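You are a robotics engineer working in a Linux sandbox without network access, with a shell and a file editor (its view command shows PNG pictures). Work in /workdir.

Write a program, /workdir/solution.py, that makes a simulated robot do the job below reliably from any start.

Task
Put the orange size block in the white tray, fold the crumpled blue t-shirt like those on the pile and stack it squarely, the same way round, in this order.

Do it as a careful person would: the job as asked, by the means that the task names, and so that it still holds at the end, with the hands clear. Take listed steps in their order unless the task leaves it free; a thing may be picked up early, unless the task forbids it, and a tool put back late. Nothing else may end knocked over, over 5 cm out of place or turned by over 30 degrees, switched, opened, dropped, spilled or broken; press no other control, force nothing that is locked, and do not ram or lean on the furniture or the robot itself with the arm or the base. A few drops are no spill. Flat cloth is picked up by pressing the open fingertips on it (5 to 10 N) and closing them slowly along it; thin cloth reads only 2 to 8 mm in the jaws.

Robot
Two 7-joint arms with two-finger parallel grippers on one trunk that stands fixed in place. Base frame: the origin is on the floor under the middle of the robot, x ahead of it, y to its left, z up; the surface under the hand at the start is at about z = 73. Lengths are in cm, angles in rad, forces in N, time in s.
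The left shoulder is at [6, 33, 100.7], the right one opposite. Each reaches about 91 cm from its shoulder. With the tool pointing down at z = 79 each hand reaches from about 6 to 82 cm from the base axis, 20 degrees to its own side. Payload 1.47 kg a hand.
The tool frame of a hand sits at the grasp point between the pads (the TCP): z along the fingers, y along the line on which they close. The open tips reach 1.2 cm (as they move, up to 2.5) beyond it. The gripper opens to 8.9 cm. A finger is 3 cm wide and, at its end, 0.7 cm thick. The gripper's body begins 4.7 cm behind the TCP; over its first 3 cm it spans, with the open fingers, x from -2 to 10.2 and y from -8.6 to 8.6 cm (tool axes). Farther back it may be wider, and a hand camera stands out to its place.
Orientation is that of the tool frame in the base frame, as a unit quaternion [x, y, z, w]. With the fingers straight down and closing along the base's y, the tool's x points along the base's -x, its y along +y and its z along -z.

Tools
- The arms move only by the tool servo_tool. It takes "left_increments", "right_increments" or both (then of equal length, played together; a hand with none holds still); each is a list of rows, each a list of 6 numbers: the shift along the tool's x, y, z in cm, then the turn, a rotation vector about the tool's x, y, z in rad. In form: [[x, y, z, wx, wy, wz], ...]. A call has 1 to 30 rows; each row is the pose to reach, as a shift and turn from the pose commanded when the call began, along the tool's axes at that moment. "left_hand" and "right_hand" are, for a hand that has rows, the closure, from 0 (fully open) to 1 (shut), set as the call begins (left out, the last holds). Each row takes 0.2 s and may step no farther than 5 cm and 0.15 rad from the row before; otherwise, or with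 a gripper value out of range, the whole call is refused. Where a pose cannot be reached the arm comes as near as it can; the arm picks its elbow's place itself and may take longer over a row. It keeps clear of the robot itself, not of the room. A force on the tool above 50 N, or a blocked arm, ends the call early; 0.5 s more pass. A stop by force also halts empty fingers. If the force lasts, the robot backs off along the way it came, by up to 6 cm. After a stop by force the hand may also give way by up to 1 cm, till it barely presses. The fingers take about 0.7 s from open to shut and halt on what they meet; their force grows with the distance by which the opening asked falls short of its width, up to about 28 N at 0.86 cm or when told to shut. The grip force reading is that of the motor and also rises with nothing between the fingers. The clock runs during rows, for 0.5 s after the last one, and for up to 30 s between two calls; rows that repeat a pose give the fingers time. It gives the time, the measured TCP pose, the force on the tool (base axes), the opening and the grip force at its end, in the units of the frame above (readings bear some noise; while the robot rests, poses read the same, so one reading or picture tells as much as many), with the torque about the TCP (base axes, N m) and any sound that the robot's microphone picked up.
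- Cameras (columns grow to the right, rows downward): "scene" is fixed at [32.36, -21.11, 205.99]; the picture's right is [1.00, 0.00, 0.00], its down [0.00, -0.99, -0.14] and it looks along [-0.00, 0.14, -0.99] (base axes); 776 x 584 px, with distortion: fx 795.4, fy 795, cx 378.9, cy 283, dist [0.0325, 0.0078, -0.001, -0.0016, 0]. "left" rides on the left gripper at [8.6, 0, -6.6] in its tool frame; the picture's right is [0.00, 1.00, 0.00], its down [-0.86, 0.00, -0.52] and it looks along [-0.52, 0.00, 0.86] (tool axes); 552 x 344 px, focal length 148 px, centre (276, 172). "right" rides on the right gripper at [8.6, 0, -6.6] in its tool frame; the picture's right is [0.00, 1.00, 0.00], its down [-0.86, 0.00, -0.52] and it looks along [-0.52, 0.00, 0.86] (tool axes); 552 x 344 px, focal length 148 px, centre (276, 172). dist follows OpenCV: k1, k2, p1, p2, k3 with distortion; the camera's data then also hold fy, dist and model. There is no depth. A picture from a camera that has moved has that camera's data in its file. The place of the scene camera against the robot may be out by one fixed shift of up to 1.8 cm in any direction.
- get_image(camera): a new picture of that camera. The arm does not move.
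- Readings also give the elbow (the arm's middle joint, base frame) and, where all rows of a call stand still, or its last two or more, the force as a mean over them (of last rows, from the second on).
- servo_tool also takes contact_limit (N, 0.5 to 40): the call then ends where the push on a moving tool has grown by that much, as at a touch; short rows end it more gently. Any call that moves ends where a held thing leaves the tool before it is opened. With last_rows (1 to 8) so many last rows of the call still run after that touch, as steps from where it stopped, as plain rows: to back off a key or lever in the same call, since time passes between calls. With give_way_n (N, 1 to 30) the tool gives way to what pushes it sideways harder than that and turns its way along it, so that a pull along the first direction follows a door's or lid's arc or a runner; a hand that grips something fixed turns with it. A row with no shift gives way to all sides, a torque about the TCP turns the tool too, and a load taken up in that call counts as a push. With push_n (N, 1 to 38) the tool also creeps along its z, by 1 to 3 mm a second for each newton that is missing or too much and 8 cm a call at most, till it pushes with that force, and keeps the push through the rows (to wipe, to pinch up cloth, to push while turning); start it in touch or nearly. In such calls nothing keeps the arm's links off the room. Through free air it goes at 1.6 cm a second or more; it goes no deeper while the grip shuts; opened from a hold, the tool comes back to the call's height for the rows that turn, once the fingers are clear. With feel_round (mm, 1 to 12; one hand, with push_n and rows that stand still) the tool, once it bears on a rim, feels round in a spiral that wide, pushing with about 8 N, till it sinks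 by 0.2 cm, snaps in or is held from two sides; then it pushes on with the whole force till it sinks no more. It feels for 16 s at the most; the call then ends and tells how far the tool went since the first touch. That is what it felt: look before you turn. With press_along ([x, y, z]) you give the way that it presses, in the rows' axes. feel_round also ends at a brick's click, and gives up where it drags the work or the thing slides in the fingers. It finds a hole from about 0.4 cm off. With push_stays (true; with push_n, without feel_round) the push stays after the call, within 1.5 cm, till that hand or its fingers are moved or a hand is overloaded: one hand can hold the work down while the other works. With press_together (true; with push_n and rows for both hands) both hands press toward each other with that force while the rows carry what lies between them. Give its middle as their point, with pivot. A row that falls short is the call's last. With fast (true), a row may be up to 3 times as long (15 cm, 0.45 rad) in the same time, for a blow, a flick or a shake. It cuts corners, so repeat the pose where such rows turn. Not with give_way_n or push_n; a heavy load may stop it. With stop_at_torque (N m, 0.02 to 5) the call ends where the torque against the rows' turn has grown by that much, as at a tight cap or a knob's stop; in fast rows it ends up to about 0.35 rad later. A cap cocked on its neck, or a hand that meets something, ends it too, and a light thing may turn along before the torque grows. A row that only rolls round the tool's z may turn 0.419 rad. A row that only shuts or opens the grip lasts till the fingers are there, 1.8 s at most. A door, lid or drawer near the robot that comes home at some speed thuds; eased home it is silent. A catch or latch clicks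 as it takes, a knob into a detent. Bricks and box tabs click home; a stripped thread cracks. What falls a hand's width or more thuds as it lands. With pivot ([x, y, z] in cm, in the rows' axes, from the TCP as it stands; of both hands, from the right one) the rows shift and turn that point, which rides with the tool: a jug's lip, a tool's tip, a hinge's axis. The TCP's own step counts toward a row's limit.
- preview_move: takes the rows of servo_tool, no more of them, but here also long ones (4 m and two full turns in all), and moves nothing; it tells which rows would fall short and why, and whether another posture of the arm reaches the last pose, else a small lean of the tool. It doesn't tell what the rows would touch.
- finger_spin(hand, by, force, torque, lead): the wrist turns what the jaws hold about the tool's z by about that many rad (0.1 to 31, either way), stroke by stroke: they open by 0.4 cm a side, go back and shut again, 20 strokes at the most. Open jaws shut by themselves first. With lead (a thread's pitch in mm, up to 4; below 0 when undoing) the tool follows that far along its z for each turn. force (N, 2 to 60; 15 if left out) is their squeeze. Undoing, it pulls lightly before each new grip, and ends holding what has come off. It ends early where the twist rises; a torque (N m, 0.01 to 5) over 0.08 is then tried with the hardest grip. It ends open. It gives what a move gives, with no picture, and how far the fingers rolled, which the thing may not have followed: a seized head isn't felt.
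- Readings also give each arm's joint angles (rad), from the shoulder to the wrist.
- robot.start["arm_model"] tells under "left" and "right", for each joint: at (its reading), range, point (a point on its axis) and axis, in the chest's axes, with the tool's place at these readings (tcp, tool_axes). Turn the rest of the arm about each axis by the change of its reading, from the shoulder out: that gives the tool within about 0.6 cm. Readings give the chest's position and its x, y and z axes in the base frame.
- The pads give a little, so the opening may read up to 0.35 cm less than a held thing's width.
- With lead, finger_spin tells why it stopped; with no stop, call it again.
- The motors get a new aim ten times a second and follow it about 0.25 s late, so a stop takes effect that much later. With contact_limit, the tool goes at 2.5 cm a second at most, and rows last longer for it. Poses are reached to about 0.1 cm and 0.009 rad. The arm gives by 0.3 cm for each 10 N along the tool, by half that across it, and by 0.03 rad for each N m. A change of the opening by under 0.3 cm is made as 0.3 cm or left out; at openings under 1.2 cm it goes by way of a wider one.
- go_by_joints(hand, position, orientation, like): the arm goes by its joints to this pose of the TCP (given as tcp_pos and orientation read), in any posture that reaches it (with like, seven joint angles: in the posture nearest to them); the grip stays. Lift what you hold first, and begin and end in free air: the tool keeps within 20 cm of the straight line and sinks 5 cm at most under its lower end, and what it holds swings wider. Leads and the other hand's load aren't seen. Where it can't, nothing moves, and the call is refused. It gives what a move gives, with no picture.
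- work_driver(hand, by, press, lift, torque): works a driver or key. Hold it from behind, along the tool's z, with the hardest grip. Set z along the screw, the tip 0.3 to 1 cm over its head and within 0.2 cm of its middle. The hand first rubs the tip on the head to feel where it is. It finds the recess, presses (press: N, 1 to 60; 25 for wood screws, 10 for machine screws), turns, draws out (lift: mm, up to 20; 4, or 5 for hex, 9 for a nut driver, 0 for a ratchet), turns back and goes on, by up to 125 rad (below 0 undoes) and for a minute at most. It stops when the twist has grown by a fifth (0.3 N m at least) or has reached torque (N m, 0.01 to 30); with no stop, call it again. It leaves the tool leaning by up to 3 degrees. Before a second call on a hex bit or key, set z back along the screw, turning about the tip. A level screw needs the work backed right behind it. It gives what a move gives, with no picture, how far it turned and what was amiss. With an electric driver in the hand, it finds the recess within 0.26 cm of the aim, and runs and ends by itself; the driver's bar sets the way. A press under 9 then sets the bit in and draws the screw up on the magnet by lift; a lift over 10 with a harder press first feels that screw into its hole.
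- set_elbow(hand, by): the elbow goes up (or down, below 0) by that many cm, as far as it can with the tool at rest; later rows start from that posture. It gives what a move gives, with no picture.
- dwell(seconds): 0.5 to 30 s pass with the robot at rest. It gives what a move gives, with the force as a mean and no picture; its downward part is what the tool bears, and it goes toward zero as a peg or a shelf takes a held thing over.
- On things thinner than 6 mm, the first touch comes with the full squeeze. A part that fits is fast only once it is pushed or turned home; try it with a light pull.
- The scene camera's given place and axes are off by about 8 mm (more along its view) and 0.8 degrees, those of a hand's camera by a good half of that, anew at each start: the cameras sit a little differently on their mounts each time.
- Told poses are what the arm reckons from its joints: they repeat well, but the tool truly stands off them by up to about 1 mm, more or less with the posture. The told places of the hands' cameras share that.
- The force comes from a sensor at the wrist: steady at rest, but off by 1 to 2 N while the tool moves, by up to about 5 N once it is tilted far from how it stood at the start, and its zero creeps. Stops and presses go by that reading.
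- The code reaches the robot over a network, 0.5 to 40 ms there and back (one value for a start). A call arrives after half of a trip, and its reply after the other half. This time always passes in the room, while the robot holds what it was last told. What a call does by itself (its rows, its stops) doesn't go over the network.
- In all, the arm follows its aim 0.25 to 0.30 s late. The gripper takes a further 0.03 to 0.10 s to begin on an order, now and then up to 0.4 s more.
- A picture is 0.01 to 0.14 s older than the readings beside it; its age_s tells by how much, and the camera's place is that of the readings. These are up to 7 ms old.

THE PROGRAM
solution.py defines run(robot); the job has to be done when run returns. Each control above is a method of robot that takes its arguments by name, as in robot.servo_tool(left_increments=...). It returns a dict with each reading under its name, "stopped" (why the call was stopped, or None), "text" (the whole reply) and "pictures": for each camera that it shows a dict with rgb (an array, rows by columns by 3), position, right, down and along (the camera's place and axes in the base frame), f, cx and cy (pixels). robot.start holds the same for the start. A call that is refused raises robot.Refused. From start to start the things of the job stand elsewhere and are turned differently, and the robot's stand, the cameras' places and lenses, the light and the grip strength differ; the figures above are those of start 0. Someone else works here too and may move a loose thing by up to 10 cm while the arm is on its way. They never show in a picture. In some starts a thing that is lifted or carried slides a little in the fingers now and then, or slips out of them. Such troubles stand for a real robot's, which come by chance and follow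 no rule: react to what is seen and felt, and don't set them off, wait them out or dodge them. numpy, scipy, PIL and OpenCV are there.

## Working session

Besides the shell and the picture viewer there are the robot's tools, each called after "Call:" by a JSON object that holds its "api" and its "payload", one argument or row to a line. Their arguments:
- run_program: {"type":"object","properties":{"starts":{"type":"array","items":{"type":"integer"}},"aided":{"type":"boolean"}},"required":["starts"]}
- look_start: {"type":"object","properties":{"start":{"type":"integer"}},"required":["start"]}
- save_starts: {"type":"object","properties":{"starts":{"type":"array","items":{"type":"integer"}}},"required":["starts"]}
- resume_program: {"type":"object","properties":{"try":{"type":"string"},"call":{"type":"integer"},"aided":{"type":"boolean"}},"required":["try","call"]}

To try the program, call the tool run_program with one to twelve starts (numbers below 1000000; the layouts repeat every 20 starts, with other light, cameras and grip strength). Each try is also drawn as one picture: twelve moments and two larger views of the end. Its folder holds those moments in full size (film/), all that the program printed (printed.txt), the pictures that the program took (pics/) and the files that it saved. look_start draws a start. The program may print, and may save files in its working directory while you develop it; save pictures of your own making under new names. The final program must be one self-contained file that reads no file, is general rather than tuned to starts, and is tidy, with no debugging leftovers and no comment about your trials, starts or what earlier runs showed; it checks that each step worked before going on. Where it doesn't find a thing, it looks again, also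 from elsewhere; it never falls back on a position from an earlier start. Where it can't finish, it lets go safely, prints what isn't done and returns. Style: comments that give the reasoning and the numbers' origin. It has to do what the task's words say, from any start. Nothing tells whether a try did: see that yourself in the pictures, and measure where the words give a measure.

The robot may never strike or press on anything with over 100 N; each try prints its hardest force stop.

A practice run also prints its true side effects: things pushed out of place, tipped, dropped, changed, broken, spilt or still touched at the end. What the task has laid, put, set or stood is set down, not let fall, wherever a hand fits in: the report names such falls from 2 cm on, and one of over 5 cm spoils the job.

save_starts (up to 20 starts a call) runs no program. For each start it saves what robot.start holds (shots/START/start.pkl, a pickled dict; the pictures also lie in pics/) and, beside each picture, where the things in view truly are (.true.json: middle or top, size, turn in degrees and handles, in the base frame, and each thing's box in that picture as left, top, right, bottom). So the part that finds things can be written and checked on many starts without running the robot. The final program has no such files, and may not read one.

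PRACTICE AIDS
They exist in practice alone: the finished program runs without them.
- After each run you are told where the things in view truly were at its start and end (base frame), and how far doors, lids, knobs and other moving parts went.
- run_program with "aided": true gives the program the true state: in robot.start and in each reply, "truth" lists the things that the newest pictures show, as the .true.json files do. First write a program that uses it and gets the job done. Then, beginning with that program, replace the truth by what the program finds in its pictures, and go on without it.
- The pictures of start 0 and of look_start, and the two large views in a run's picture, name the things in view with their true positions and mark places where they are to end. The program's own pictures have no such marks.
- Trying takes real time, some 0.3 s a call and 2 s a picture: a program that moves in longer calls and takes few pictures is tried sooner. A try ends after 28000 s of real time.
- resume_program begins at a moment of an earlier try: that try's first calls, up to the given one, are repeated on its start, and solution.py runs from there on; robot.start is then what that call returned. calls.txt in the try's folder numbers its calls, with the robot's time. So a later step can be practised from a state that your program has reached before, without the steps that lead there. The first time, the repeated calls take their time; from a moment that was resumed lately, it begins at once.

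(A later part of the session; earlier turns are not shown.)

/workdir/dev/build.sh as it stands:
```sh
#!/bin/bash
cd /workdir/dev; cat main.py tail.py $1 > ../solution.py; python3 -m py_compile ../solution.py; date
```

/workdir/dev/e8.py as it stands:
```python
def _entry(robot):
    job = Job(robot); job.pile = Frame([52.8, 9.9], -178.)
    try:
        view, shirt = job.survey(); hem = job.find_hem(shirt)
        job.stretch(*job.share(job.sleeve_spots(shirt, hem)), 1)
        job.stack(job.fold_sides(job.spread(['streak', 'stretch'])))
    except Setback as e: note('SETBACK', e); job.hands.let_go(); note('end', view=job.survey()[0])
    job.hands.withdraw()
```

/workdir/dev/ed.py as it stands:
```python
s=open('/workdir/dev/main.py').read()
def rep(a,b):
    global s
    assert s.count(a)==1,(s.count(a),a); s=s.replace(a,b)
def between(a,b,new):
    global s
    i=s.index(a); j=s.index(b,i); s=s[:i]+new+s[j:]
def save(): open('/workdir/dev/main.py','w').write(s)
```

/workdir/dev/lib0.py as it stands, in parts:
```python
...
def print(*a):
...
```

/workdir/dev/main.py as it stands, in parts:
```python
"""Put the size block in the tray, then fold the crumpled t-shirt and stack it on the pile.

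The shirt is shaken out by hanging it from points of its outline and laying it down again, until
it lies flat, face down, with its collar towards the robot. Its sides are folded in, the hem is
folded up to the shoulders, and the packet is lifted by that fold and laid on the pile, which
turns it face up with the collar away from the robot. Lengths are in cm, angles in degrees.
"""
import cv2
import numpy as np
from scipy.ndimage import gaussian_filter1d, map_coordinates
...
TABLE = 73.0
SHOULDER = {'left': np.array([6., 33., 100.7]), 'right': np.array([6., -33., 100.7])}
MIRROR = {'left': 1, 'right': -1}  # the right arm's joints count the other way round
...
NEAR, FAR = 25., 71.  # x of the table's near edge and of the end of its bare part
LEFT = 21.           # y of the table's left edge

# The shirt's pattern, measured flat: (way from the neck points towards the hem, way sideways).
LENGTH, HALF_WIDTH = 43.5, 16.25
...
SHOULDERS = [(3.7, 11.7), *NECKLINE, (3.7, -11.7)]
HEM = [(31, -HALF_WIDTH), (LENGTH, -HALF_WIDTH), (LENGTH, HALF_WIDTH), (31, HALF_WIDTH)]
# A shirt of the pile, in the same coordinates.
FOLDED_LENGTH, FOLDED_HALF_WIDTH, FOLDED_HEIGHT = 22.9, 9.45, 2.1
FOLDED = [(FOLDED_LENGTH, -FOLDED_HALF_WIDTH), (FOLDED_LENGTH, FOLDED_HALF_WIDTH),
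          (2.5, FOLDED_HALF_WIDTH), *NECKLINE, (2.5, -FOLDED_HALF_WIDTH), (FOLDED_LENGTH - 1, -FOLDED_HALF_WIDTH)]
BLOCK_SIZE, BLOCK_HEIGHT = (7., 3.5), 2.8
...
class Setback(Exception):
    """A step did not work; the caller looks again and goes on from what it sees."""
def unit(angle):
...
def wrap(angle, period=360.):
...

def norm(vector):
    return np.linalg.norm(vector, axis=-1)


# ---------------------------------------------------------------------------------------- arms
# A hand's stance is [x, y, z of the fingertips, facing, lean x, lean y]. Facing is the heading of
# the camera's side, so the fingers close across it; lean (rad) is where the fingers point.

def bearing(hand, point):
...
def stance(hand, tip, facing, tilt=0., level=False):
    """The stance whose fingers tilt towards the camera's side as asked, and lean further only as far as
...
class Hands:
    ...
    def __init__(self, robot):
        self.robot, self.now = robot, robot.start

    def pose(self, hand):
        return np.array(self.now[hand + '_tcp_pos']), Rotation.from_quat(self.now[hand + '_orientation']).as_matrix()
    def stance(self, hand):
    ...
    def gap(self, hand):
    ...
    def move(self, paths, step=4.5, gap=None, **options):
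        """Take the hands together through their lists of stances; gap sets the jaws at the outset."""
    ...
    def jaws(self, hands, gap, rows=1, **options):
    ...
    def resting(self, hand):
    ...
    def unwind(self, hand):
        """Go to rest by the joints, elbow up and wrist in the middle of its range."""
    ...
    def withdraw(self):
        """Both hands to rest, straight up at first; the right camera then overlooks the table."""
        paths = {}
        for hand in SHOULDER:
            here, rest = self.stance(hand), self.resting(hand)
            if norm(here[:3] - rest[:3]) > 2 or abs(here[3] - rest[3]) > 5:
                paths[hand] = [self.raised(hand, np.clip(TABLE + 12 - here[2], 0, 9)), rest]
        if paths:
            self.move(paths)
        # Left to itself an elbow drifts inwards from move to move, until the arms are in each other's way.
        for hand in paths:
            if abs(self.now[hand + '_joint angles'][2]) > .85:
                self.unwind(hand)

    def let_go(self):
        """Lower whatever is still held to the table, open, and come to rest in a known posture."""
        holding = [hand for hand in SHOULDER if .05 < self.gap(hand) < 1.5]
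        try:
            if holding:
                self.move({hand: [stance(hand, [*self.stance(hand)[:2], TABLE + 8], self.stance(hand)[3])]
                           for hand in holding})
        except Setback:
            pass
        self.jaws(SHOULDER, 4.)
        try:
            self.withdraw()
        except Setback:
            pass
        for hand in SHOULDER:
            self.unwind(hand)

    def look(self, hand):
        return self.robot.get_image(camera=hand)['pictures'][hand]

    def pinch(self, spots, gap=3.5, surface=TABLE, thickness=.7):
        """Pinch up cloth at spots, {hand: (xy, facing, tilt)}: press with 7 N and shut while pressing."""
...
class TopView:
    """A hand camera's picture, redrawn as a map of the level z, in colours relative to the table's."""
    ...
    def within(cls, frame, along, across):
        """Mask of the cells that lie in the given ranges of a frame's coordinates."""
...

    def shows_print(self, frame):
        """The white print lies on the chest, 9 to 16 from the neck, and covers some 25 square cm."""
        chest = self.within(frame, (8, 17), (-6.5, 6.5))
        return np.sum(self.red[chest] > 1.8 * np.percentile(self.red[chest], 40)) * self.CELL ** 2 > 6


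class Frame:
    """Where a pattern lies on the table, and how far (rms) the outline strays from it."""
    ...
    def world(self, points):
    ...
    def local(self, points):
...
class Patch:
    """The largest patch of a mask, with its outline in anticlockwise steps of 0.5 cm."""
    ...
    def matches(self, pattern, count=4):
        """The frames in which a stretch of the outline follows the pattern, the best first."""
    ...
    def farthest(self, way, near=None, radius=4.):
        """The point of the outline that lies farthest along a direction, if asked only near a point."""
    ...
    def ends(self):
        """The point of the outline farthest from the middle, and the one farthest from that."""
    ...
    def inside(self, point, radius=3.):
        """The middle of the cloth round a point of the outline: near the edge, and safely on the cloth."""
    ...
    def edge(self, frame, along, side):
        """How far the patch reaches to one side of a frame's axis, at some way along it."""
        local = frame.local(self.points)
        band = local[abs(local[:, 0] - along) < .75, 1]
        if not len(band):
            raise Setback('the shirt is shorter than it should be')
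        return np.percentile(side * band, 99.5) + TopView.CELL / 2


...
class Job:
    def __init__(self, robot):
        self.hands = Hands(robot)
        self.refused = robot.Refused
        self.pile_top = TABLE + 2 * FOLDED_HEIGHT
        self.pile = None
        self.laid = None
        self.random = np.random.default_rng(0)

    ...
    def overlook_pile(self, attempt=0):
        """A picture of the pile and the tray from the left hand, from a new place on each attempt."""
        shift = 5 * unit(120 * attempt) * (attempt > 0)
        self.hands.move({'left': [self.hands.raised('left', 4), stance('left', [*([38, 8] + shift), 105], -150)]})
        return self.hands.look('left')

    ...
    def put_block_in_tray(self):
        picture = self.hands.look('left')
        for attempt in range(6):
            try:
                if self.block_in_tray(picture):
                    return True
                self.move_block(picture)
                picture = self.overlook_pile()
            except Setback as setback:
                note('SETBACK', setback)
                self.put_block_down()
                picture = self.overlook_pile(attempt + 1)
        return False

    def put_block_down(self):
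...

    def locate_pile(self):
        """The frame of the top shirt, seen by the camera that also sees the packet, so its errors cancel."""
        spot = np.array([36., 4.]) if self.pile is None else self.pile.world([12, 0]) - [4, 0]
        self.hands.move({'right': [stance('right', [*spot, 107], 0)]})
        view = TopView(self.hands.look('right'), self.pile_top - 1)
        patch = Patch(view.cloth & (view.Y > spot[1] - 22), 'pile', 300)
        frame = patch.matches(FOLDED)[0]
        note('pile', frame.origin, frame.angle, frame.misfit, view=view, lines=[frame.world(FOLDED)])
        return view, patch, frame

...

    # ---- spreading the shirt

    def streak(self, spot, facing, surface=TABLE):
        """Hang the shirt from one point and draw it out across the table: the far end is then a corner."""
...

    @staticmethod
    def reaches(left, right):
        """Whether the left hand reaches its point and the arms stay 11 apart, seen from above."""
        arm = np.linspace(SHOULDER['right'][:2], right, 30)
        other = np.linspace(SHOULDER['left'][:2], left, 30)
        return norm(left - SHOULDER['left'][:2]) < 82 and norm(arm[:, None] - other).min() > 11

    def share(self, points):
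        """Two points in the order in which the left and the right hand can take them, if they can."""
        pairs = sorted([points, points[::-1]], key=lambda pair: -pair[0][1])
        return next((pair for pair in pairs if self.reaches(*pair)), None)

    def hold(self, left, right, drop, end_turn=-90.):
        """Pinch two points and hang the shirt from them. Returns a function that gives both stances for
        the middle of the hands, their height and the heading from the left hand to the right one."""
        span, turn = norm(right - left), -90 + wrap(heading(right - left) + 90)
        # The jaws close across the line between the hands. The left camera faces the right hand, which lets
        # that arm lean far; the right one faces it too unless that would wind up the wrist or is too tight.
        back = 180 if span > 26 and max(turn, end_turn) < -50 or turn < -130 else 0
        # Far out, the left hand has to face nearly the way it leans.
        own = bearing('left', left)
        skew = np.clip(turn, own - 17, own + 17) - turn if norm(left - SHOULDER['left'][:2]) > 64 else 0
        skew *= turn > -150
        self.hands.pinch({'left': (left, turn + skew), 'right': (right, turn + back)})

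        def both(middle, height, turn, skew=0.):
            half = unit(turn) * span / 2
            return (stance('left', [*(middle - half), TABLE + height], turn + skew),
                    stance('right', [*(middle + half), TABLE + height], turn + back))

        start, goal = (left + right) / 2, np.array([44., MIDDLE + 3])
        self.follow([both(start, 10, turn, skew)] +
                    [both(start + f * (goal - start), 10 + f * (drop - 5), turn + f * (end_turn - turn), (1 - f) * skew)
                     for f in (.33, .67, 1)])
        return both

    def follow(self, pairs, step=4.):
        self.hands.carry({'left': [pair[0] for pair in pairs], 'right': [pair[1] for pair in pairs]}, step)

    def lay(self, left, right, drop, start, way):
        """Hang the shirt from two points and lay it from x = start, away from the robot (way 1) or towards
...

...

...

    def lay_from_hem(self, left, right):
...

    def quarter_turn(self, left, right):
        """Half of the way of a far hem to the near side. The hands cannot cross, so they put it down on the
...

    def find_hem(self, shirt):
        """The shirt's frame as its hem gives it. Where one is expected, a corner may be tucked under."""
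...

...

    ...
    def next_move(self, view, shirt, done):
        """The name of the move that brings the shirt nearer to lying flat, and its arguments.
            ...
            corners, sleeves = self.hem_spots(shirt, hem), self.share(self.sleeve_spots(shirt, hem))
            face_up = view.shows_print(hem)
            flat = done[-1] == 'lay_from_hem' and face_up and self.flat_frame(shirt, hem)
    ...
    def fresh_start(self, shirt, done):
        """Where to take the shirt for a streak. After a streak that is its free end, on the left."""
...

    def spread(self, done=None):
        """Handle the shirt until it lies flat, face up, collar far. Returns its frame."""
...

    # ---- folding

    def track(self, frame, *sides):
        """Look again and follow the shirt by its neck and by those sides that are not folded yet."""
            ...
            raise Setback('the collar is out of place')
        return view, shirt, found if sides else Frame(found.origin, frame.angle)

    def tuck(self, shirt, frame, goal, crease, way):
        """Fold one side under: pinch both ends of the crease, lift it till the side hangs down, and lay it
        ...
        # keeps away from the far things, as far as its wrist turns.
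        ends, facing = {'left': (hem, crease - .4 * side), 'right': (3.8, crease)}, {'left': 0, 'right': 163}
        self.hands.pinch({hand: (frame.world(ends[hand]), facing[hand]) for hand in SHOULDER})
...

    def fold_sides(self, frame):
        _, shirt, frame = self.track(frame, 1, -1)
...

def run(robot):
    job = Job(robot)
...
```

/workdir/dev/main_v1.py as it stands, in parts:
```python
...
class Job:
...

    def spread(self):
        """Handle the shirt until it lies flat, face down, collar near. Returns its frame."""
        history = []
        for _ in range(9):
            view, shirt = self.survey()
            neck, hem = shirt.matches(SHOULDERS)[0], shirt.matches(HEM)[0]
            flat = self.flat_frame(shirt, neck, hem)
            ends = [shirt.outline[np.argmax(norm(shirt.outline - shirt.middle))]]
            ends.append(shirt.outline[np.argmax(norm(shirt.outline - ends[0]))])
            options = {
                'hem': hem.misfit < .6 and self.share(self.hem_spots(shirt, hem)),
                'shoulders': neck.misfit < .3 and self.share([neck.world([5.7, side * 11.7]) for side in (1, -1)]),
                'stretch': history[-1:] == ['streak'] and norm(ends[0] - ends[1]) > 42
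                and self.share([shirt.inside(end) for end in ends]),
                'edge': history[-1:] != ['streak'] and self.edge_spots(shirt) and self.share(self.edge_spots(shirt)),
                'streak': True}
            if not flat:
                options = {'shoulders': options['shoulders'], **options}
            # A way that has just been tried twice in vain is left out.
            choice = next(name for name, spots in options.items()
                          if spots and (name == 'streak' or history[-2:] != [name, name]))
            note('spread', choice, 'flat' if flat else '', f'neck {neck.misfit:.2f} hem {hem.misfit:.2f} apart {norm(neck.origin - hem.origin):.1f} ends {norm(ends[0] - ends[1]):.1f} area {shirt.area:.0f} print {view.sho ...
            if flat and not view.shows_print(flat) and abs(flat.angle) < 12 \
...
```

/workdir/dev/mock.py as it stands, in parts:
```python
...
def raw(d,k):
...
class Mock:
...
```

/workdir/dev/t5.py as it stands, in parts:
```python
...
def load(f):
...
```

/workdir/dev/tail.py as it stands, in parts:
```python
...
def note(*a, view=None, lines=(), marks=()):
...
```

View /workdir/dev/a.png

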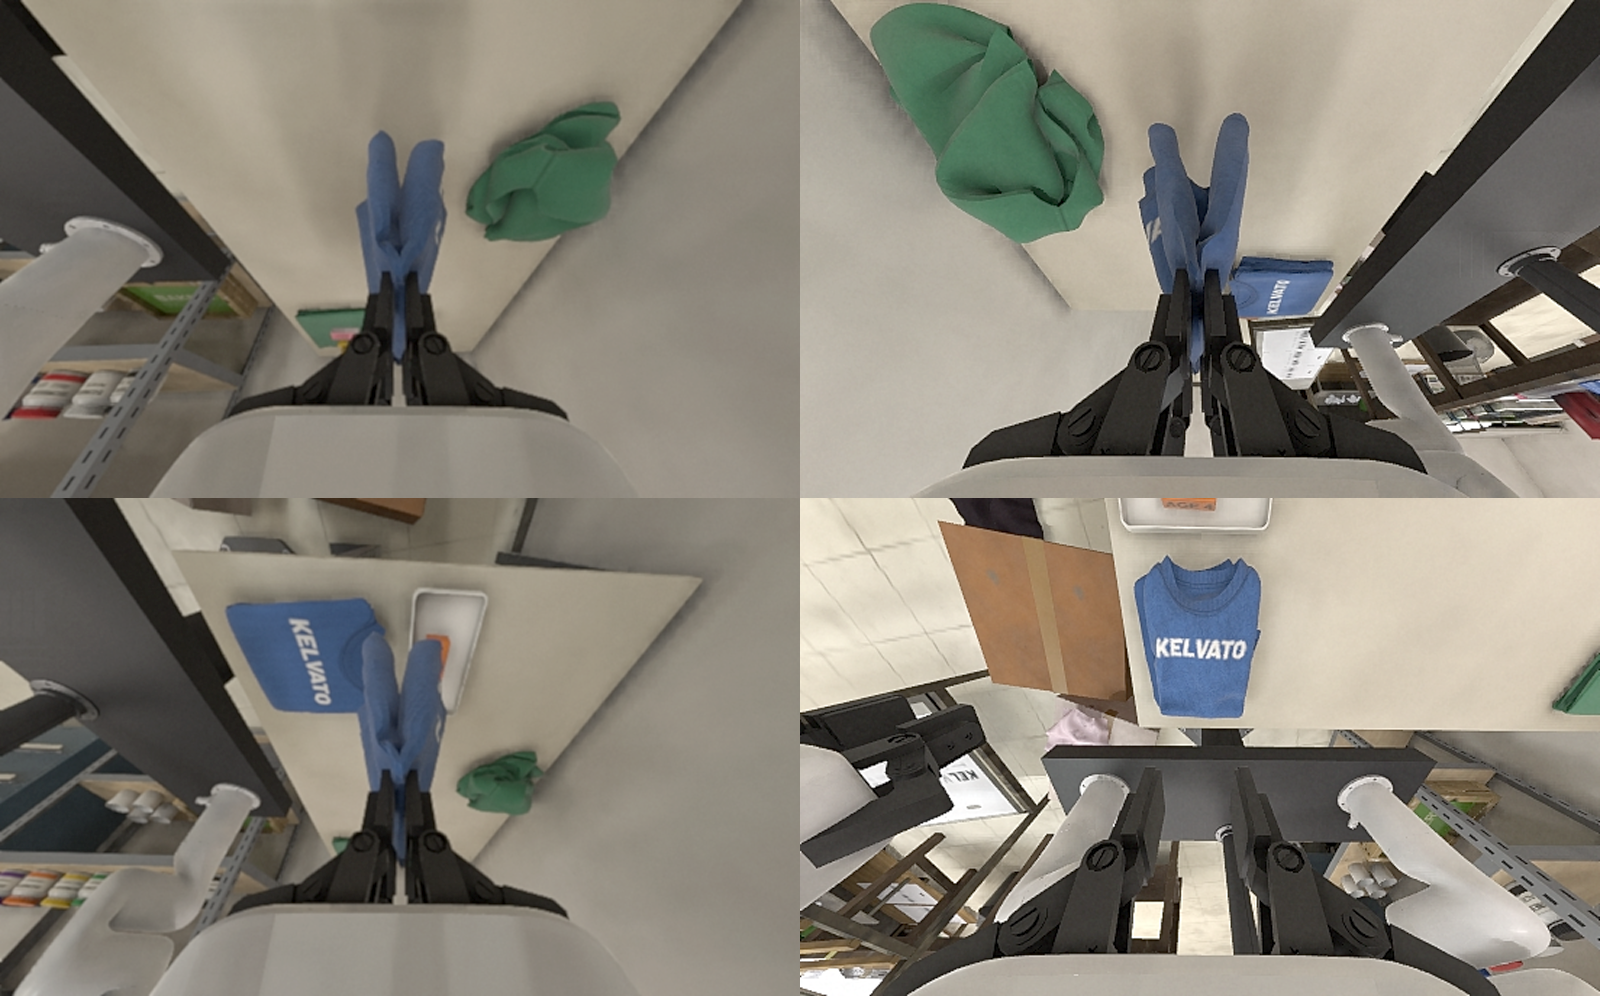

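```bash
cd /workdir; cat > /tmp/p.py <<'E'
import json,glob,numpy as np
for k in range(20):
    T={}
    for f in glob.glob(f'shots/{k}/pics/*.true.json'):
        for t in json.load(open(f))['things']: T[(t['name'],str(t.get('centre')))]=t
    o=[]
    for (n,_),t in T.items():
        if n=='folded blue t-shirt':
            a=np.radians(t['yaw']); c=np.array(t['centre'][:2]); A=np.array([[np.cos(a),np.sin(a)],[-np.sin(a),np.cos(a)]])
            P=c+np.array([[i*t['size'][0]/2,j*t['size'][1]/2] for i in(-1,1) for j in (-1,1)])@A
            o.append((t['centre'],t['yaw'],t['size'],round(P[:,1].min(),1)))
    g=[(t['centre'],np.min(np.array(t['corners'])[:,0])) for (n,_),t in T.items() if n=='green shorts']
    print(k,sorted(o,key=lambda x:-x[0][2]),g)
E
python3 /tmp/p.py
```

```text
0 [([39.9, 10.4, 76.1], -90.0, [18.9, 22.9, 2.1], np.float64(1.0)), ([39.8, 9.5, 74.0], -93.0, [18.9, 22.9, 2.1], np.float64(-0.5))] []
1 [([39.1, 7.7, 76.1], -91.0, [18.9, 22.9, 2.1], np.float64(-1.9)), ([39.0, 6.7, 74.0], -94.0, [18.9, 22.9, 2.1], np.float64(-3.5))] []
2 [([39.5, 7.6, 76.1], -83.0, [18.9, 22.9, 2.1], np.float64(-3.2)), ([39.7, 7.2, 74.0], -86.0, [18.9, 22.9, 2.1], np.float64(-3.0))] [([81.9, -21.3, 76.5], np.float64(72.0))]
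3 [([39.5, 8.6, 76.1], -93.0, [18.9, 22.9, 2.1], np.float64(-1.4)), ([39.3, 7.5, 74.0], -95.0, [18.9, 22.9, 2.1], np.float64(-2.9))] []
4 [([40.0, 9.3, 76.1], -91.0, [18.9, 22.9, 2.1], np.float64(-0.3)), ([39.9, 8.4, 74.0], -93.0, [18.9, 22.9, 2.1], np.float64(-1.6))] []
5 [([40.1, 7.1, 76.1], -93.0, [18.9, 22.9, 2.1], np.float64(-2.9)), ([39.9, 6.0, 74.0], -96.0, [18.9, 22.9, 2.1], np.float64(-4.6))] []
6 [([39.2, 8.0, 76.1], -88.0, [18.9, 22.9, 2.1], np.float64(-1.8)), ([39.2, 7.2, 74.0], -91.0, [18.9, 22.9, 2.1], np.float64(-2.4))] []
7 [([40.2, 9.7, 76.1], -92.0, [18.9, 22.9, 2.1], np.float64(-0.1)), ([40.1, 8.6, 74.0], -95.0, [18.9, 22.9, 2.1], np.float64(-1.8))] []
8 [([40.5, 6.3, 76.1], -85.0, [18.9, 22.9, 2.1], np.float64(-4.1)), ([40.7, 5.7, 74.0], -88.0, [18.9, 22.9, 2.1], np.float64(-4.1))] []
9 [([40.6, 9.8, 76.1], -88.0, [18.9, 22.9, 2.1], np.float64(-0.0)), ([40.5, 9.0, 74.0], -90.0, [18.9, 22.9, 2.1], np.float64(-0.4))] []
10 [([39.7, 9.3, 76.1], -87.0, [18.9, 22.9, 2.1], np.float64(-0.7)), ([39.8, 8.6, 74.0], -90.0, [18.9, 22.9, 2.1], np.float64(-0.8))] []
11 [([40.0, 9.2, 76.1], -92.0, [18.9, 22.9, 2.1], np.float64(-0.6)), ([39.9, 8.1, 74.0], -95.0, [18.9, 22.9, 2.1], np.float64(-2.3))] []
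12 [([40.1, 9.4, 76.1], -92.0, [18.9, 22.9, 2.1], np.float64(-0.4)), ([39.9, 8.3, 74.0], -94.0, [18.9, 22.9, 2.1], np.float64(-1.9))] []
13 [([39.9, 3.9, 76.1], -86.0, [18.9, 22.9, 2.1], np.float64(-6.3)), ([40.1, 3.2, 74.0], -89.0, [18.9, 22.9, 2.1], np.float64(-6.4))] []
14 [([39.5, 6.6, 76.1], -88.0, [18.9, 22.9, 2.1], np.float64(-3.2)), ([39.4, 5.8, 74.0], -91.0, [18.9, 22.9, 2.1], np.float64(-3.8))] []
15 [([40.4, 10.7, 76.1], -89.0, [18.9, 22.9, 2.1], np.float64(1.1)), ([40.3, 9.9, 74.0], -91.0, [18.9, 22.9, 2.1], np.float64(0.3))] []
16 [([40.4, 10.7, 76.1], -89.0, [18.9, 22.9, 2.1], np.float64(1.1)), ([40.3, 9.9, 74.0], -91.0, [18.9, 22.9, 2.1], np.float64(0.3))] []
17 [([40.4, 10.7, 76.1], -89.0, [18.9, 22.9, 2.1], np.float64(1.1)), ([40.3, 9.9, 74.0], -91.0, [18.9, 22.9, 2.1], np.float64(0.3))] []
18 [([40.4, 10.7, 76.1], -89.0, [18.9, 22.9, 2.1], np.float64(1.1)), ([40.3, 9.9, 74.0], -91.0, [18.9, 22.9, 2.1], np.float64(0.3))] []
19 [([40.4, 10.7, 76.1], -89.0, [18.9, 22.9, 2.1], np.float64(1.1)), ([40.3, 9.9, 74.0], -91.0, [18.9, 22.9, 2.1], np.float64(0.3))] []
```

```bash
cd /workdir; cp dev/main.py dev/main_v3.py; python3 - <<'E'
exec(open('dev/ed.py').read())
between('"""Put the size block','import cv2','''"""Put the size block in the tray, then fold the crumpled t-shirt and stack it on the pile.

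The shirt is shaken out by hanging it from points of its outline and laying it down again, until
it lies flat, face up, with its collar away from the robot like those on the pile. Each side is
folded under by lifting the crease until the side hangs down, and laying it back. The strip is then
lifted by its middle and laid on the pile, which folds the hem's half under in the same way.
Lengths are in cm, angles in degrees.
"""
''')
rep("LEFT = 21.           # y of the table's left edge\n","LEFT = 21.           # y of the table's left edge\nPATIENCE = 560.      # s after which no new handling of the shirt is begun\n")
rep('''    def shows_print(self, frame):
        """The white print lies on the chest, 9 to 16 from the neck, and covers some 25 square cm."""
        chest = self.within(frame, (8, 17), (-6.5, 6.5))
        return np.sum(self.red[chest] > 1.8 * np.percentile(self.red[chest], 40)) * self.CELL ** 2 > 6
''','''    def find_print(self, frame):
        """The middle of the white print in the frame's coordinates, or None if it does not show. It lies on
        the chest, 9 to 16 from the neck, and covers some 25 square cm."""
        chest = self.within(frame, (8, 17), (-6.5, 6.5))
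        white = chest & (self.red > 1.8 * np.percentile(self.red[chest], 40))
        if white.sum() * self.CELL ** 2 < 6:
            return None
        return frame.local([self.X[white].mean(), self.Y[white].mean()])
''')
rep("face_up = view.shows_print(hem)","face_up = view.find_print(hem) is not None")
between("    def locate_pile(self):","    # ---- spreading the shirt",'''    def view_pile(self, z, attempt=0):
        """The pile from above, seen by the camera that also sees the shirt, so that its errors cancel."""
        spot = np.array([36., 4.]) if self.pile is None else self.pile.world([12, 0]) - [4, 0]
        self.hands.withdraw()
        self.hands.move({'right': [stance('right', [*(spot + aside(attempt)), 107], 0)]})
        view = TopView(self.hands.look('right'), z)
        return view, Patch(view.cloth & (view.Y > spot[1] - 22), 'pile', 300)

    def locate_pile(self):
        for attempt in range(4):
            try:
                view, patch = self.view_pile(PILE_TOP - 1, attempt)
            except Setback:
                continue
            frames = [frame for frame in patch.matches(FOLDED) if abs(frame.angle) > 135 and frame.misfit < 1.2]
            if frames:
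                self.pile = frames[0]
                note('pile', self.pile.origin, self.pile.angle, self.pile.misfit, TopView(self.hands.look('right'), PILE_TOP).find_print(self.pile), view=view, lines=[self.pile.world(FOLDED)])
                return
        raise Setback('the pile is not in view')

    def beside_pile(self):
        """The y at which the bare table begins: the lower shirt sticks out up to 2.5 under the upper one."""
        return self.pile.world([FOLDED_LENGTH / 2, 0])[1] - FOLDED_HALF_WIDTH - 2.5

    def survey(self):
        """A map of the table from the right hand's resting place, or from nearby, and the shirt in it."""
        self.hands.withdraw()
        for attempt in range(4):
            if attempt:
                self.hands.move({'right': [self.hands.resting('right') + [*aside(attempt), 0, 0, 0, 0]]})
            try:
                view = TopView(self.hands.look('right'), TABLE + .4)
                pile = (view.X < self.pile.origin[0] + 2) & (view.Y > self.beside_pile())
                return view, Patch(view.cloth & ~pile, 'shirt', 60)
            except Setback:
                continue
        raise Setback('the shirt is not in view')

''')
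rep("        shift = 5 * unit(120 * attempt) * (attempt > 0)\n","")
rep("[*([38, 8] + shift), 105]","[*([38, 8] + aside(attempt)), 105]")
rep('''def norm(vector):
    return np.linalg.norm(vector, axis=-1)
''','''def norm(vector):
    return np.linalg.norm(vector, axis=-1)


def aside(attempt):
    """How far to move a camera for another look."""
    return 5 * unit(120 * attempt) * (attempt > 0)
''')
rep("        self.pile_top = TABLE + 2 * FOLDED_HEIGHT\n","")
rep("FOLDED_LENGTH, FOLDED_HALF_WIDTH, FOLDED_HEIGHT = 22.9, 9.45, 2.1\n","FOLDED_LENGTH, FOLDED_HALF_WIDTH, FOLDED_HEIGHT = 22.9, 9.45, 2.1\nPILE_TOP = TABLE + 2 * FOLDED_HEIGHT\n")
between("    def spread(self","    # ---- folding",'''    def spread(self):
        """Handle the shirt until it lies flat, face up, collar far. Returns its frame."""
        done, self.laid = ['start'], None
        done = _S.pop('done', done)  # dev
        while True:
            view, shirt = self.survey()
            name, *arguments = self.next_move(view, shirt, done) or self.fresh_start(shirt, done)
            hem = self.find_hem(shirt) or shirt.matches(HEM)[0]; note('spread', name, f'hem {hem.misfit:.2f} ends {norm(np.subtract(*shirt.ends())):.1f} area {shirt.area:.0f}', view=view, lines=[hem.world(SHOULDERS), hem.world(HEM)], marks=[m for m in arguments if isinstance(m, np.ndarray)])  # dev
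            if name == 'flat':
                return arguments[0]
            if self.out_of_time():
                raise Setback('the shirt would not lie flat')
            self.laid = None
            try:
                getattr(self, name)(*arguments)
                done.append(name)
            except self.setbacks as setback:
                note('SETBACK', setback)
                self.hands.let_go()
                done.append('setback')

''')
rep("        self.refused = robot.Refused\n","        self.setbacks = (Setback, robot.Refused)\n")
between("    def fold_sides(self","def run(robot):",'''    @staticmethod
    def check_edge(shirt, frame, side):
        """A folded side has to run straight, about as far from the middle as those of the pile."""
        edge = np.array([shirt.edge(frame, along, side) for along in range(6, 41, 3)])
        note('edge', side, edge)
        if abs(edge - FOLDED_HALF_WIDTH).max() > 2.6:
            raise Setback('a side is not folded under')

    def fold_sides(self, frame):
        """Fold both sides under. The first fold also draws the shirt to where both hands reach the second."""
        shirt, frame = self.track(frame, 1, -1)
        goal = Frame([70., min(-18.3, self.beside_pile() - 12)], 180)
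        self.tuck(shirt, frame, goal, -9., [(-15.3, 17.5), (-14.5, 17.5), (-9, 9), (-4, 4.5), (-1.5, 2.5), (0, 1.5)])
        shirt, frame = self.track(goal, 1)
        self.check_edge(shirt, frame, -1)
        # Nothing draws the second fold tight, and it comes to lie 1 short of its pinches.
        self.tuck(shirt, frame, frame, 10.1, [(-8, 10), (-14.5, 14), (-15, 13.5), (-11, 8.5), (-7, 4.5), (-3, 2.5), (.5, 1.5)])
        return frame

    def stack(self, frame):
        """Lift the strip by the line of its last fold and lay it on the pile, from the collar's end on."""
        self.locate_pile()
        shirt, frame = self.track(frame)
        for side in (-1, 1):
            self.check_edge(shirt, frame, side)
        # Pinched near the edges, the hanging sleeves would swing the side folds open. So the hands
        # work close together, over the sleeves' weight, and lean apart to make room for each other.
        fold, span, tilt = FOLDED_LENGTH + .4, 9., -13
        middle = (shirt.edge(frame, fold, 1) - shirt.edge(frame, fold, -1)) / 2

        def both(frame, along, across, z):
            return [stance(hand, [*frame.world([along, across - MIRROR[hand] * span / 2]), z],
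                           wrap(frame.angle - MIRROR[hand] * 90), tilt) for hand in SHOULDER]

        self.hands.pinch({hand: (spot[:2], spot[3], tilt) for hand, spot in zip(SHOULDER, both(frame, fold, middle, TABLE))},
                         4, thickness=1.5)
        # Going towards the collar peels that half off the table without dragging the sleeves.
        self.follow([both(frame, fold - 5, middle, TABLE + 13), both(frame, fold - 12, middle, TABLE + 25)], 3)
        self.on_pile = True
        self.follow([both(self.pile, -1, 0, PILE_TOP + 24.5)], 3)
        way = ((-1, 22), (2.5, 19.5), (9.5, 13.3), (17, 6), (21, 3), (22, 2))
        self.follow([both(self.pile, along, 0, PILE_TOP + height) for along, height in way], 2.5)
        self.hands.jaws(SHOULDER, 3.5)

    def check_stack(self):
        """The print has to show where the pile's did, and no edge may stand out beyond the pile's."""
        view, patch = self.view_pile(PILE_TOP + 1.5)
        along, across = self.pile.local(patch.outline).T
        beyond = max(-along.min(), along.max() - FOLDED_LENGTH, abs(across).max() - FOLDED_HALF_WIDTH)
        chest = TopView(self.hands.look('right'), PILE_TOP + 3).find_print(self.pile)
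        note('result', along.min(), along.max(), across.min(), across.max(), chest, view=view, lines=[self.pile.world(FOLDED)])
        if beyond > 2.5 or chest is None or abs(chest - (12.5, 0)).max() > 2.5:
            raise Setback('the shirt does not lie squarely on the pile')

    def take_off_pile(self):
        """Draw a shirt that lies badly on the pile back to the table, by a loose part if it has one."""
        view, patch = self.view_pile(PILE_TOP)
        tip = patch.farthest(unit(-90))
        if tip[1] < self.beside_pile() - 6:
            self.streak(patch.inside(tip), -90)
        else:
            self.streak(self.pile.world([FOLDED_LENGTH / 2, 3] + aside(self.random.integers(4))), 0, PILE_TOP + 1.5)
        self.on_pile = False

    def out_of_time(self):
        return self.hands.now['time_s'] > PATIENCE

    def fold_and_stack(self):
        """Returns what went wrong in the last attempt, or None when the shirt is stacked."""
        while True:
            try:
                if self.on_pile:
                    self.take_off_pile()
                if self.pile is None:
                    self.hands.unwind('right')
                    self.locate_pile()
                self.stack(self.fold_sides(self.spread()))
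                self.check_stack()
                self.hands.withdraw()
                return None
            except self.setbacks as setback:
                note('SETBACK', setback)
                self.on_pile &= not self.hands.let_go()
                if self.out_of_time():
                    return setback

    def do(self):
        """Returns what is left undone, if anything."""
        if not self.put_block_in_tray():
            return 'the block is not in the tray, and the shirt is not folded'
        setback = self.fold_and_stack()
        return setback and f'the shirt is not neatly stacked: {setback}'


''')
rep("        self.laid = None\n        self.random","        self.on_pile = False\n        self.laid = None\n        self.random")
rep("return view, shirt, found if sides","return shirt, found if sides")
rep("'right': (3.8, crease)}","'right': (4.9, crease)}")
s=s.replace("self.pile_top","PILE_TOP")
between("    def let_go(self):","        self.jaws(SHOULDER, 4.)",'''    def let_go(self):
        """Put whatever is still held on the bare table, open, and come to rest in a known posture.
        Returns whether the hands held anything."""
        holding = [hand for hand in SHOULDER if .05 < self.gap(hand) < 1.5]
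        try:
            if holding:
                # Both hands go, so that they keep their distance; from over the pile they first rise.
                here = {hand: self.stance(hand) for hand in SHOULDER if hand in holding or self.gap(hand) < .05}
                shift = min(0, -14 - max(pose[1] for pose in here.values()))
                heights = [(0, 36), (shift, 36), (shift, 8)] if shift < -8 else [(0, 8)]
                self.move({hand: [stance(hand, [pose[0], pose[1] + y, TABLE + height], pose[3], -10 * (shift < -8))
                                  for y, height in heights] for hand, pose in here.items()})
        except Setback:
            pass
''')
rep('''        for hand in SHOULDER:
            self.unwind(hand)

    def look''','''        for hand in SHOULDER:
            self.unwind(hand)
        return bool(holding)

    def look''')
save()
E
sed -n '/^def run/,$p' dev/main.py; cat dev/mock.py; cat /tmp/m.py
```

```text
def run(robot):
    job = Job(robot)
    try:
        left_over = job.do()
    except (Setback, robot.Refused) as setback:
        left_over = f'the shirt is not stacked: {setback}'
        job.hands.let_go()
    if left_over:
        print('Not done:', left_over)
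import pickle,sys,os,copy
os.makedirs('/tmp/mock',exist_ok=True); os.chdir('/tmp/mock'); os.system('rm -f /tmp/mock/*')
exec(open('/workdir/dev/main.py').read()); exec(open('/workdir/dev/tail.py').read())
sys.path.insert(0,'/workdir/dev'); from kin import Arm as KArm
def old(f,flip=False,base='/workdir/runs/009_start1/o1.png'):
    im=cv2.imread('/workdir/runs/'+f)[...,::-1].copy()
    if flip:
        a=im[140:340,30:228].copy(); im[140:340,30:228]=a[::-1,::-1]
    return dict(rgb=im,position=[55,-27.5,10073.],right=[1,0,0],down=[0,-1,0],along=[0,0,-1],f=40000,cx=160.5,cy=230.5)
def raw(d,k):
    return dict(rgb=cv2.imread(f'/workdir/runs/{d}/raw_v{k:02d}.png')[::-1,:,::-1].copy(),position=[52.5,-20,100073.],right=[1,0,0],down=[0,1,0],along=[0,0,-1],f=400000,cx=170.5,cy=220.5)
class Mock:
    class Refused(Exception): pass
    def __init__(s,seq):
        s.start=pickle.load(open('/workdir/shots/1/start.pkl','rb')); s.now=dict(s.start); s.seq=seq; s.k=0
        s.arm={h:KArm(s.start,h) for h in SHOULDER}; s.block=True; s.t=0
    def put(s,h,p,R,q0=None):
        q0=np.array(s.now[h+'_joint angles']) if q0 is None else q0
        q,e,e2=s.arm[h].ik(p,R,q0,None,25)
        if e>.7 or e2>.03: print('IK short',s.t,h,p.round(1),round(e,1),round(e2,2),q.round(2))
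        cam=p+R@[10.2,0,-4.7]
        if cam[2]<74: print('camera low',s.t,h,cam)
        s.now[h+'_tcp_pos']=p.tolist(); s.now[h+'_orientation']=Rotation.from_matrix(R).as_quat().tolist(); s.now[h+'_joint angles']=q.tolist()
    def servo_tool(s,**kw):
        s.now=dict(s.now); n=0; rel=False
        for h in SHOULDER:
            if h+'_increments' in kw:
                rows=np.array(kw[h+'_increments']); n=len(rows); assert 1<=n<=30
                prev=np.zeros(6)
                p=np.array(s.now[h+'_tcp_pos']); R=Rotation.from_quat(s.now[h+'_orientation']).as_matrix()
                for r in rows:
                    assert norm(r[:3]-prev[:3])<=5,(norm(r[:3]-prev[:3]),h)
                    assert (Rotation.from_rotvec(prev[3:]).inv()*Rotation.from_rotvec(r[3:])).magnitude()<=.15
                    prev=r; s.put(h,p+R@r[:3],R@Rotation.from_rotvec(r[3:]).as_matrix())
                if h+'_hand' in kw:
                    g=(1-kw[h+'_hand'])*8.9; assert 0<=kw[h+'_hand']<=1
                    if g>1 and s.now[h+'_finger_gap']==.3: rel=True
                    s.now[h+'_finger_gap']=max(g,3.4 if s.block else .3)
        s.k+=rel; s.t+=n*.2+.5; s.now['time_s']=round(s.t,1); s.now['stopped']=None
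        return s.now
    def go_by_joints(s,hand,position,orientation,like):
        s.now=dict(s.now); s.put(hand,np.array(position),Rotation.from_quat(orientation).as_matrix(),np.array(like)); s.block=False; return s.now
    def get_image(s,camera):
        if camera=='left' or s.now['right_tcp_pos'][1]>-10: p=s.start['pictures']['left']
        else: p=s.seq[min(s.k,len(s.seq)-1)]
        return dict(pictures={camera:p})
if __name__=='__main__':
    seq=[raw(*a) for a in [('015_start9',1),('019_start9',5),('019_start9',6),('019_start9',7),('019_start9',1),('019_start9',2),('019_start9',3)]]+[old('009_start1/o1.png',1)]+[old('009_start1/o2.png',1),old('009_start1/o2.png',1),old('012_start1/o1.png',1),old('012_start1/o1.png',1),old('012_start1/o2.png',1),old('014_start1/o1.png',1)]
    n=[0]
    def bit(self,p): n[0]+=1; return n[0]>1
    Job.block_in_tray=bit
    run(Mock(seq)); os.system("grep -v '^  [0-9]' log.txt")
__name__='x'; exec(open('/workdir/dev/mock.py').read()); exec(open('/workdir/dev/e8.py').read())
def rot(p,cx,cy):
    p=dict(p); p['right']=[-1,0,0]; p['down']=[0,-1,0]; p['position']=[2*cx-52.5,2*cy+20,100073.]; 
    im=p['rgb'].copy(); im[:, :50]=im[200,120-60:121-60].mean(0)*0+im[60,150]; im[:,255:]=im[60,150]; im[275:]=im[60,150]; p['rgb']=im; return p
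m=Mock([raw('022_start9',0),raw('020_start2',7),rot(raw('020_start1',11),47.5,-30),rot(raw('020_start1',11),47.5,-30)]); m.block=False
h=Hands(m); h.unwind('left'); h.unwind('right'); m.start=dict(m.start,**m.now)
Job.track=lambda self,f,*s:(lambda v,sh:(v,sh,f))(*self.survey())
Patch.edge=lambda *a: 9.
_entry(m)
j=Job(m); j.hands.now=m.now; j.pile=Frame([52.8,9.9],-178.); print('quarter'); j.quarter_turn(np.array([66,-15.]),np.array([66,-45.])); j.hands.withdraw(); print('lay'); j.lay_from_hem(np.array([58,-14.5]),np.array([30,-9.5]))
os.system("grep -v '^  [0-9]' log.txt")
```

```bash
cd /workdir; python3 - <<'E'
exec(open('dev/ed.py').read())
between("    def let_go(self):","    def look(self",'''    def put_down(self):
        """Bring shut hands down to the bare table. They keep their distance, and rise to leave the pile."""
        poses = {hand: self.stance(hand) for hand in SHOULDER if self.gap(hand) < 1.5}
        shift = -14 - max(pose[1] for pose in poses.values())
        way = [(0, 36), (shift, 36), (shift, 4)] if shift < -8 else [(0, 4)]
        self.move({hand: [stance(hand, [x, y + sideways, TABLE + height], facing, min(0, np.degrees(unit(facing) @ lean)))
                          for sideways, height in way] for hand, (x, y, _, facing, *lean) in poses.items()})

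    def let_go(self):
        """Put down any cloth that is still held, open, and come to rest in a known posture."""
        with suppress(*self.setbacks):
            if any(.05 < self.gap(hand) < 1.5 and self.stance(hand)[2] > TABLE + 4 for hand in SHOULDER):
                self.put_down()
        self.jaws(SHOULDER, 4.)
        with suppress(*self.setbacks):
            self.withdraw()
        for hand in SHOULDER:
            with suppress(*self.setbacks):
                self.unwind(hand)

''')
rep("import cv2\n","from contextlib import suppress\n\nimport cv2\n")
rep("        self.robot, self.now = robot, robot.start\n","        self.robot, self.now = robot, robot.start\n        self.setbacks = (Setback, robot.Refused)\n")
rep("        self.setbacks = (Setback, robot.Refused)\n        self.pile","        self.pile")
s=s.replace("except self.setbacks as","except self.hands.setbacks as")
rep("self.on_pile &= not self.hands.let_go()","self.hands.let_go()")
between("    def take_off_pile(self):","    def out_of_time",'''    def take_off_pile(self):
        """Draw a shirt that lies badly on the pile back to the table, unless a part of it is there already."""
        try:
            self.survey()
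        except Setback:
            self.streak(self.pile.world([FOLDED_LENGTH / 2, 0] + aside(self.random.integers(4))), 0, PILE_TOP + 1.5)
        self.on_pile = False

''')
between("def run(robot):","    if left_over:",'''def run(robot):
    left_over = Job(robot).do()
''')
rep('''            except Setback as setback:
                note('SETBACK', setback)
                self.put_block_down()
                picture = self.overlook_pile(attempt + 1)
        return False''','''            except self.hands.setbacks as setback:
                note('SETBACK', setback)
                with suppress(*self.hands.setbacks):
                    self.put_block_down()
                    picture = self.overlook_pile(attempt + 1)
        return False''')
rep('''        if not self.put_block_in_tray():
            return''','''        if not self.put_block_in_tray():
            self.hands.let_go()
            return''')
save()
E
cat > /tmp/m.py <<'E'
__name__='x'; exec(open('/workdir/dev/mock.py').read())
m=Mock([raw('032_start9',0),raw('032_start9',1),raw('032_start9',3),raw('032_start9',5)]); m.block=False
gi=m.get_image
def g(camera):
    if camera=='right' and m.now['right_tcp_pos'][1]>-10: return dict(pictures={camera:raw('032_start9',4 if m.k<4 else 6)})
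    return gi(camera)
m.get_image=g
Job.put_block_in_tray=lambda s:(s.hands.unwind('left'),True)[1]
_S['done']=['streak','stretch']; PATIENCE=250
run(m)
j=Job(m); j.hands.now=m.now; j.pile=Frame([52.8,9.9],-178.); print('quarter'); j.quarter_turn(np.array([66,-15.]),np.array([66,-45.])); j.hands.withdraw(); print('lay'); j.lay_from_hem(np.array([58,-14.5]),np.array([30,-9.5]))
j.hands.move({'left':[stance('left',[40,14,90],90,-13)],'right':[stance('right',[40,5,90],-90,-13)]},gap=0); j.hands.let_go()
j.streak(np.array([40,9.]),0,PILE_TOP+1.5)
os.system("grep -v '^  [0-9]' log.txt")
E
python3 /tmp/m.py
```

```text
## v00 t=2 call=5 real=0 pile [52.8, 10.0] -177.93 0.58 [11.9, -0.1]
## v01 t=5 call=7 real=0 spread lay_from_hem hem 0.24 ends 48.1 area 1125
##  t=27 call=18 real=1 flat? 0.20 0.26 -0.01 -1.90 [69.2, -29.2] -178.91 178.79 21.47 -19.14
## v02 t=27 call=18 real=1 spread flat hem 0.26 ends 49.0 area 1391
## v03 t=27 call=19 real=1 track [69.2, -29.2] -178.26 0.20
## v04 t=47 call=29 real=2 track [70.2, -16.8] -179.43 0.19
##  t=47 call=29 real=2 edge -1 [8.5, 8.3, 7.8, 7.6, 7.6, 7.6, 7.4, 7.4, 7.2, 7.3, 7.3, 7.1]
## v05 t=71 call=41 real=3 pile [52.8, 10.0] -177.93 0.58 [11.9, -0.1]
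## v06 t=73 call=43 real=3 track [69.7, -18.9] 177.30 0.25
##  t=73 call=43 real=3 edge -1 [7.8, 7.7, 3.6, 7.9, 7.7, 8.0, 7.8, 7.8, 7.8, 7.9, 7.9, 7.7]
##  t=73 call=43 real=3 SETBACK a side is not folded under
## v07 t=74 call=47 real=3 spread streak hem 1.29 ends 46.2 area 626
## v08 t=92 call=57 real=4 spread stretch hem 1.29 ends 46.2 area 626
##  t=92 call=57 real=4 SETBACK the left hand cannot reach there
## v09 t=92 call=61 real=4 spread streak hem 1.29 ends 46.2 area 626
## v10 t=110 call=71 real=4 spread stretch hem 1.29 ends 46.2 area 626
##  t=110 call=71 real=4 SETBACK the left hand cannot reach there
## v11 t=111 call=75 real=4 spread streak hem 1.29 ends 46.2 area 626
## v12 t=129 call=85 real=5 spread stretch hem 1.29 ends 46.2 area 626
##  t=129 call=85 real=5 SETBACK the left hand cannot reach there
## v13 t=129 call=89 real=5 spread streak hem 1.29 ends 46.2 area 626
## v14 t=147 call=99 real=5 spread stretch hem 1.29 ends 46.2 area 626
##  t=147 call=99 real=5 SETBACK the left hand cannot reach there
## v15 t=148 call=103 real=5 spread streak hem 1.29 ends 46.2 area 626
## v16 t=165 call=113 real=6 spread stretch hem 1.29 ends 46.2 area 626
##  t=165 call=113 real=6 SETBACK the left hand cannot reach there
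## v17 t=166 call=117 real=6 spread streak hem 1.29 ends 46.2 area 626
## v18 t=184 call=127 real=6 spread stretch hem 1.29 ends 46.2 area 626
##  t=184 call=127 real=6 SETBACK the left hand cannot reach there
## v19 t=184 call=131 real=6 spread streak hem 1.29 ends 46.2 area 626
## v20 t=202 call=141 real=7 spread stretch hem 1.29 ends 46.2 area 626
##  t=202 call=141 real=7 SETBACK the left hand cannot reach there
## v21 t=203 call=145 real=7 spread streak hem 1.29 ends 46.2 area 626
## v22 t=221 call=155 real=7 spread stretch hem 1.29 ends 46.2 area 626
##  t=221 call=155 real=7 SETBACK the left hand cannot reach there
## v23 t=221 call=159 real=7 spread streak hem 1.29 ends 46.2 area 626
## v24 t=239 call=169 real=7 spread stretch hem 1.29 ends 46.2 area 626
##  t=239 call=169 real=7 SETBACK the left hand cannot reach there
## v25 t=240 call=173 real=8 spread streak hem 1.29 ends 46.2 area 626
## v26 t=257 call=183 real=8 spread stretch hem 1.29 ends 46.2 area 626
##  t=257 call=183 real=8 SETBACK the shirt would not lie flat
END t=258 real=8
Not done: the shirt is not neatly stacked: the shirt would not lie flat
quarter
lay
```

```bash
cd /workdir; python3 - <<'E'
exec(open('dev/ed.py').read())
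rep("band = local[abs(local[:, 0] - along) < .75, 1]","# The band is wider than the print's letters, which leave a notch where they reach the edge.\n        band = local[abs(local[:, 0] - along) < 2.25, 1]")
rep("(12.5, 0)","(11.9, 0)")
save()
E
python3 /tmp/m.py; dev/build.sh
```

```text
## v00 t=2 call=5 real=0 pile [52.8, 10.0] -177.93 0.58 [11.9, -0.1]
## v01 t=5 call=7 real=0 spread lay_from_hem hem 0.24 ends 48.1 area 1125
##  t=27 call=18 real=1 flat? 0.20 0.26 -0.01 -1.90 [69.2, -29.2] -178.91 178.79 21.47 -19.14
## v02 t=27 call=18 real=1 spread flat hem 0.26 ends 49.0 area 1391
## v03 t=27 call=19 real=1 track [69.2, -29.2] -178.26 0.20
## v04 t=47 call=29 real=2 track [70.2, -16.8] -179.43 0.19
##  t=47 call=29 real=2 edge -1 [8.5, 8.3, 7.8, 7.6, 7.6, 7.6, 7.4, 7.4, 7.2, 7.3, 7.3, 7.2]
## v05 t=71 call=41 real=3 pile [52.8, 10.0] -177.93 0.58 [11.9, -0.1]
## v06 t=73 call=43 real=3 track [69.7, -18.9] 177.30 0.25
##  t=73 call=43 real=3 edge -1 [7.8, 7.6, 7.8, 7.9, 7.9, 8.0, 7.8, 7.8, 7.8, 7.9, 7.9, 7.9]
##  t=73 call=43 real=3 edge 1 [7.4, 7.4, 7.4, 7.1, 7.0, 7.2, 7.2, 7.2, 7.2, 7.1, 7.1, 7.1]
## v07 t=98 call=57 real=4 result 0.75 23.80 -8.66 9.54 [11.5, -0.2]
END t=100 real=4
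quarter
lay
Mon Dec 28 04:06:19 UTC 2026
```

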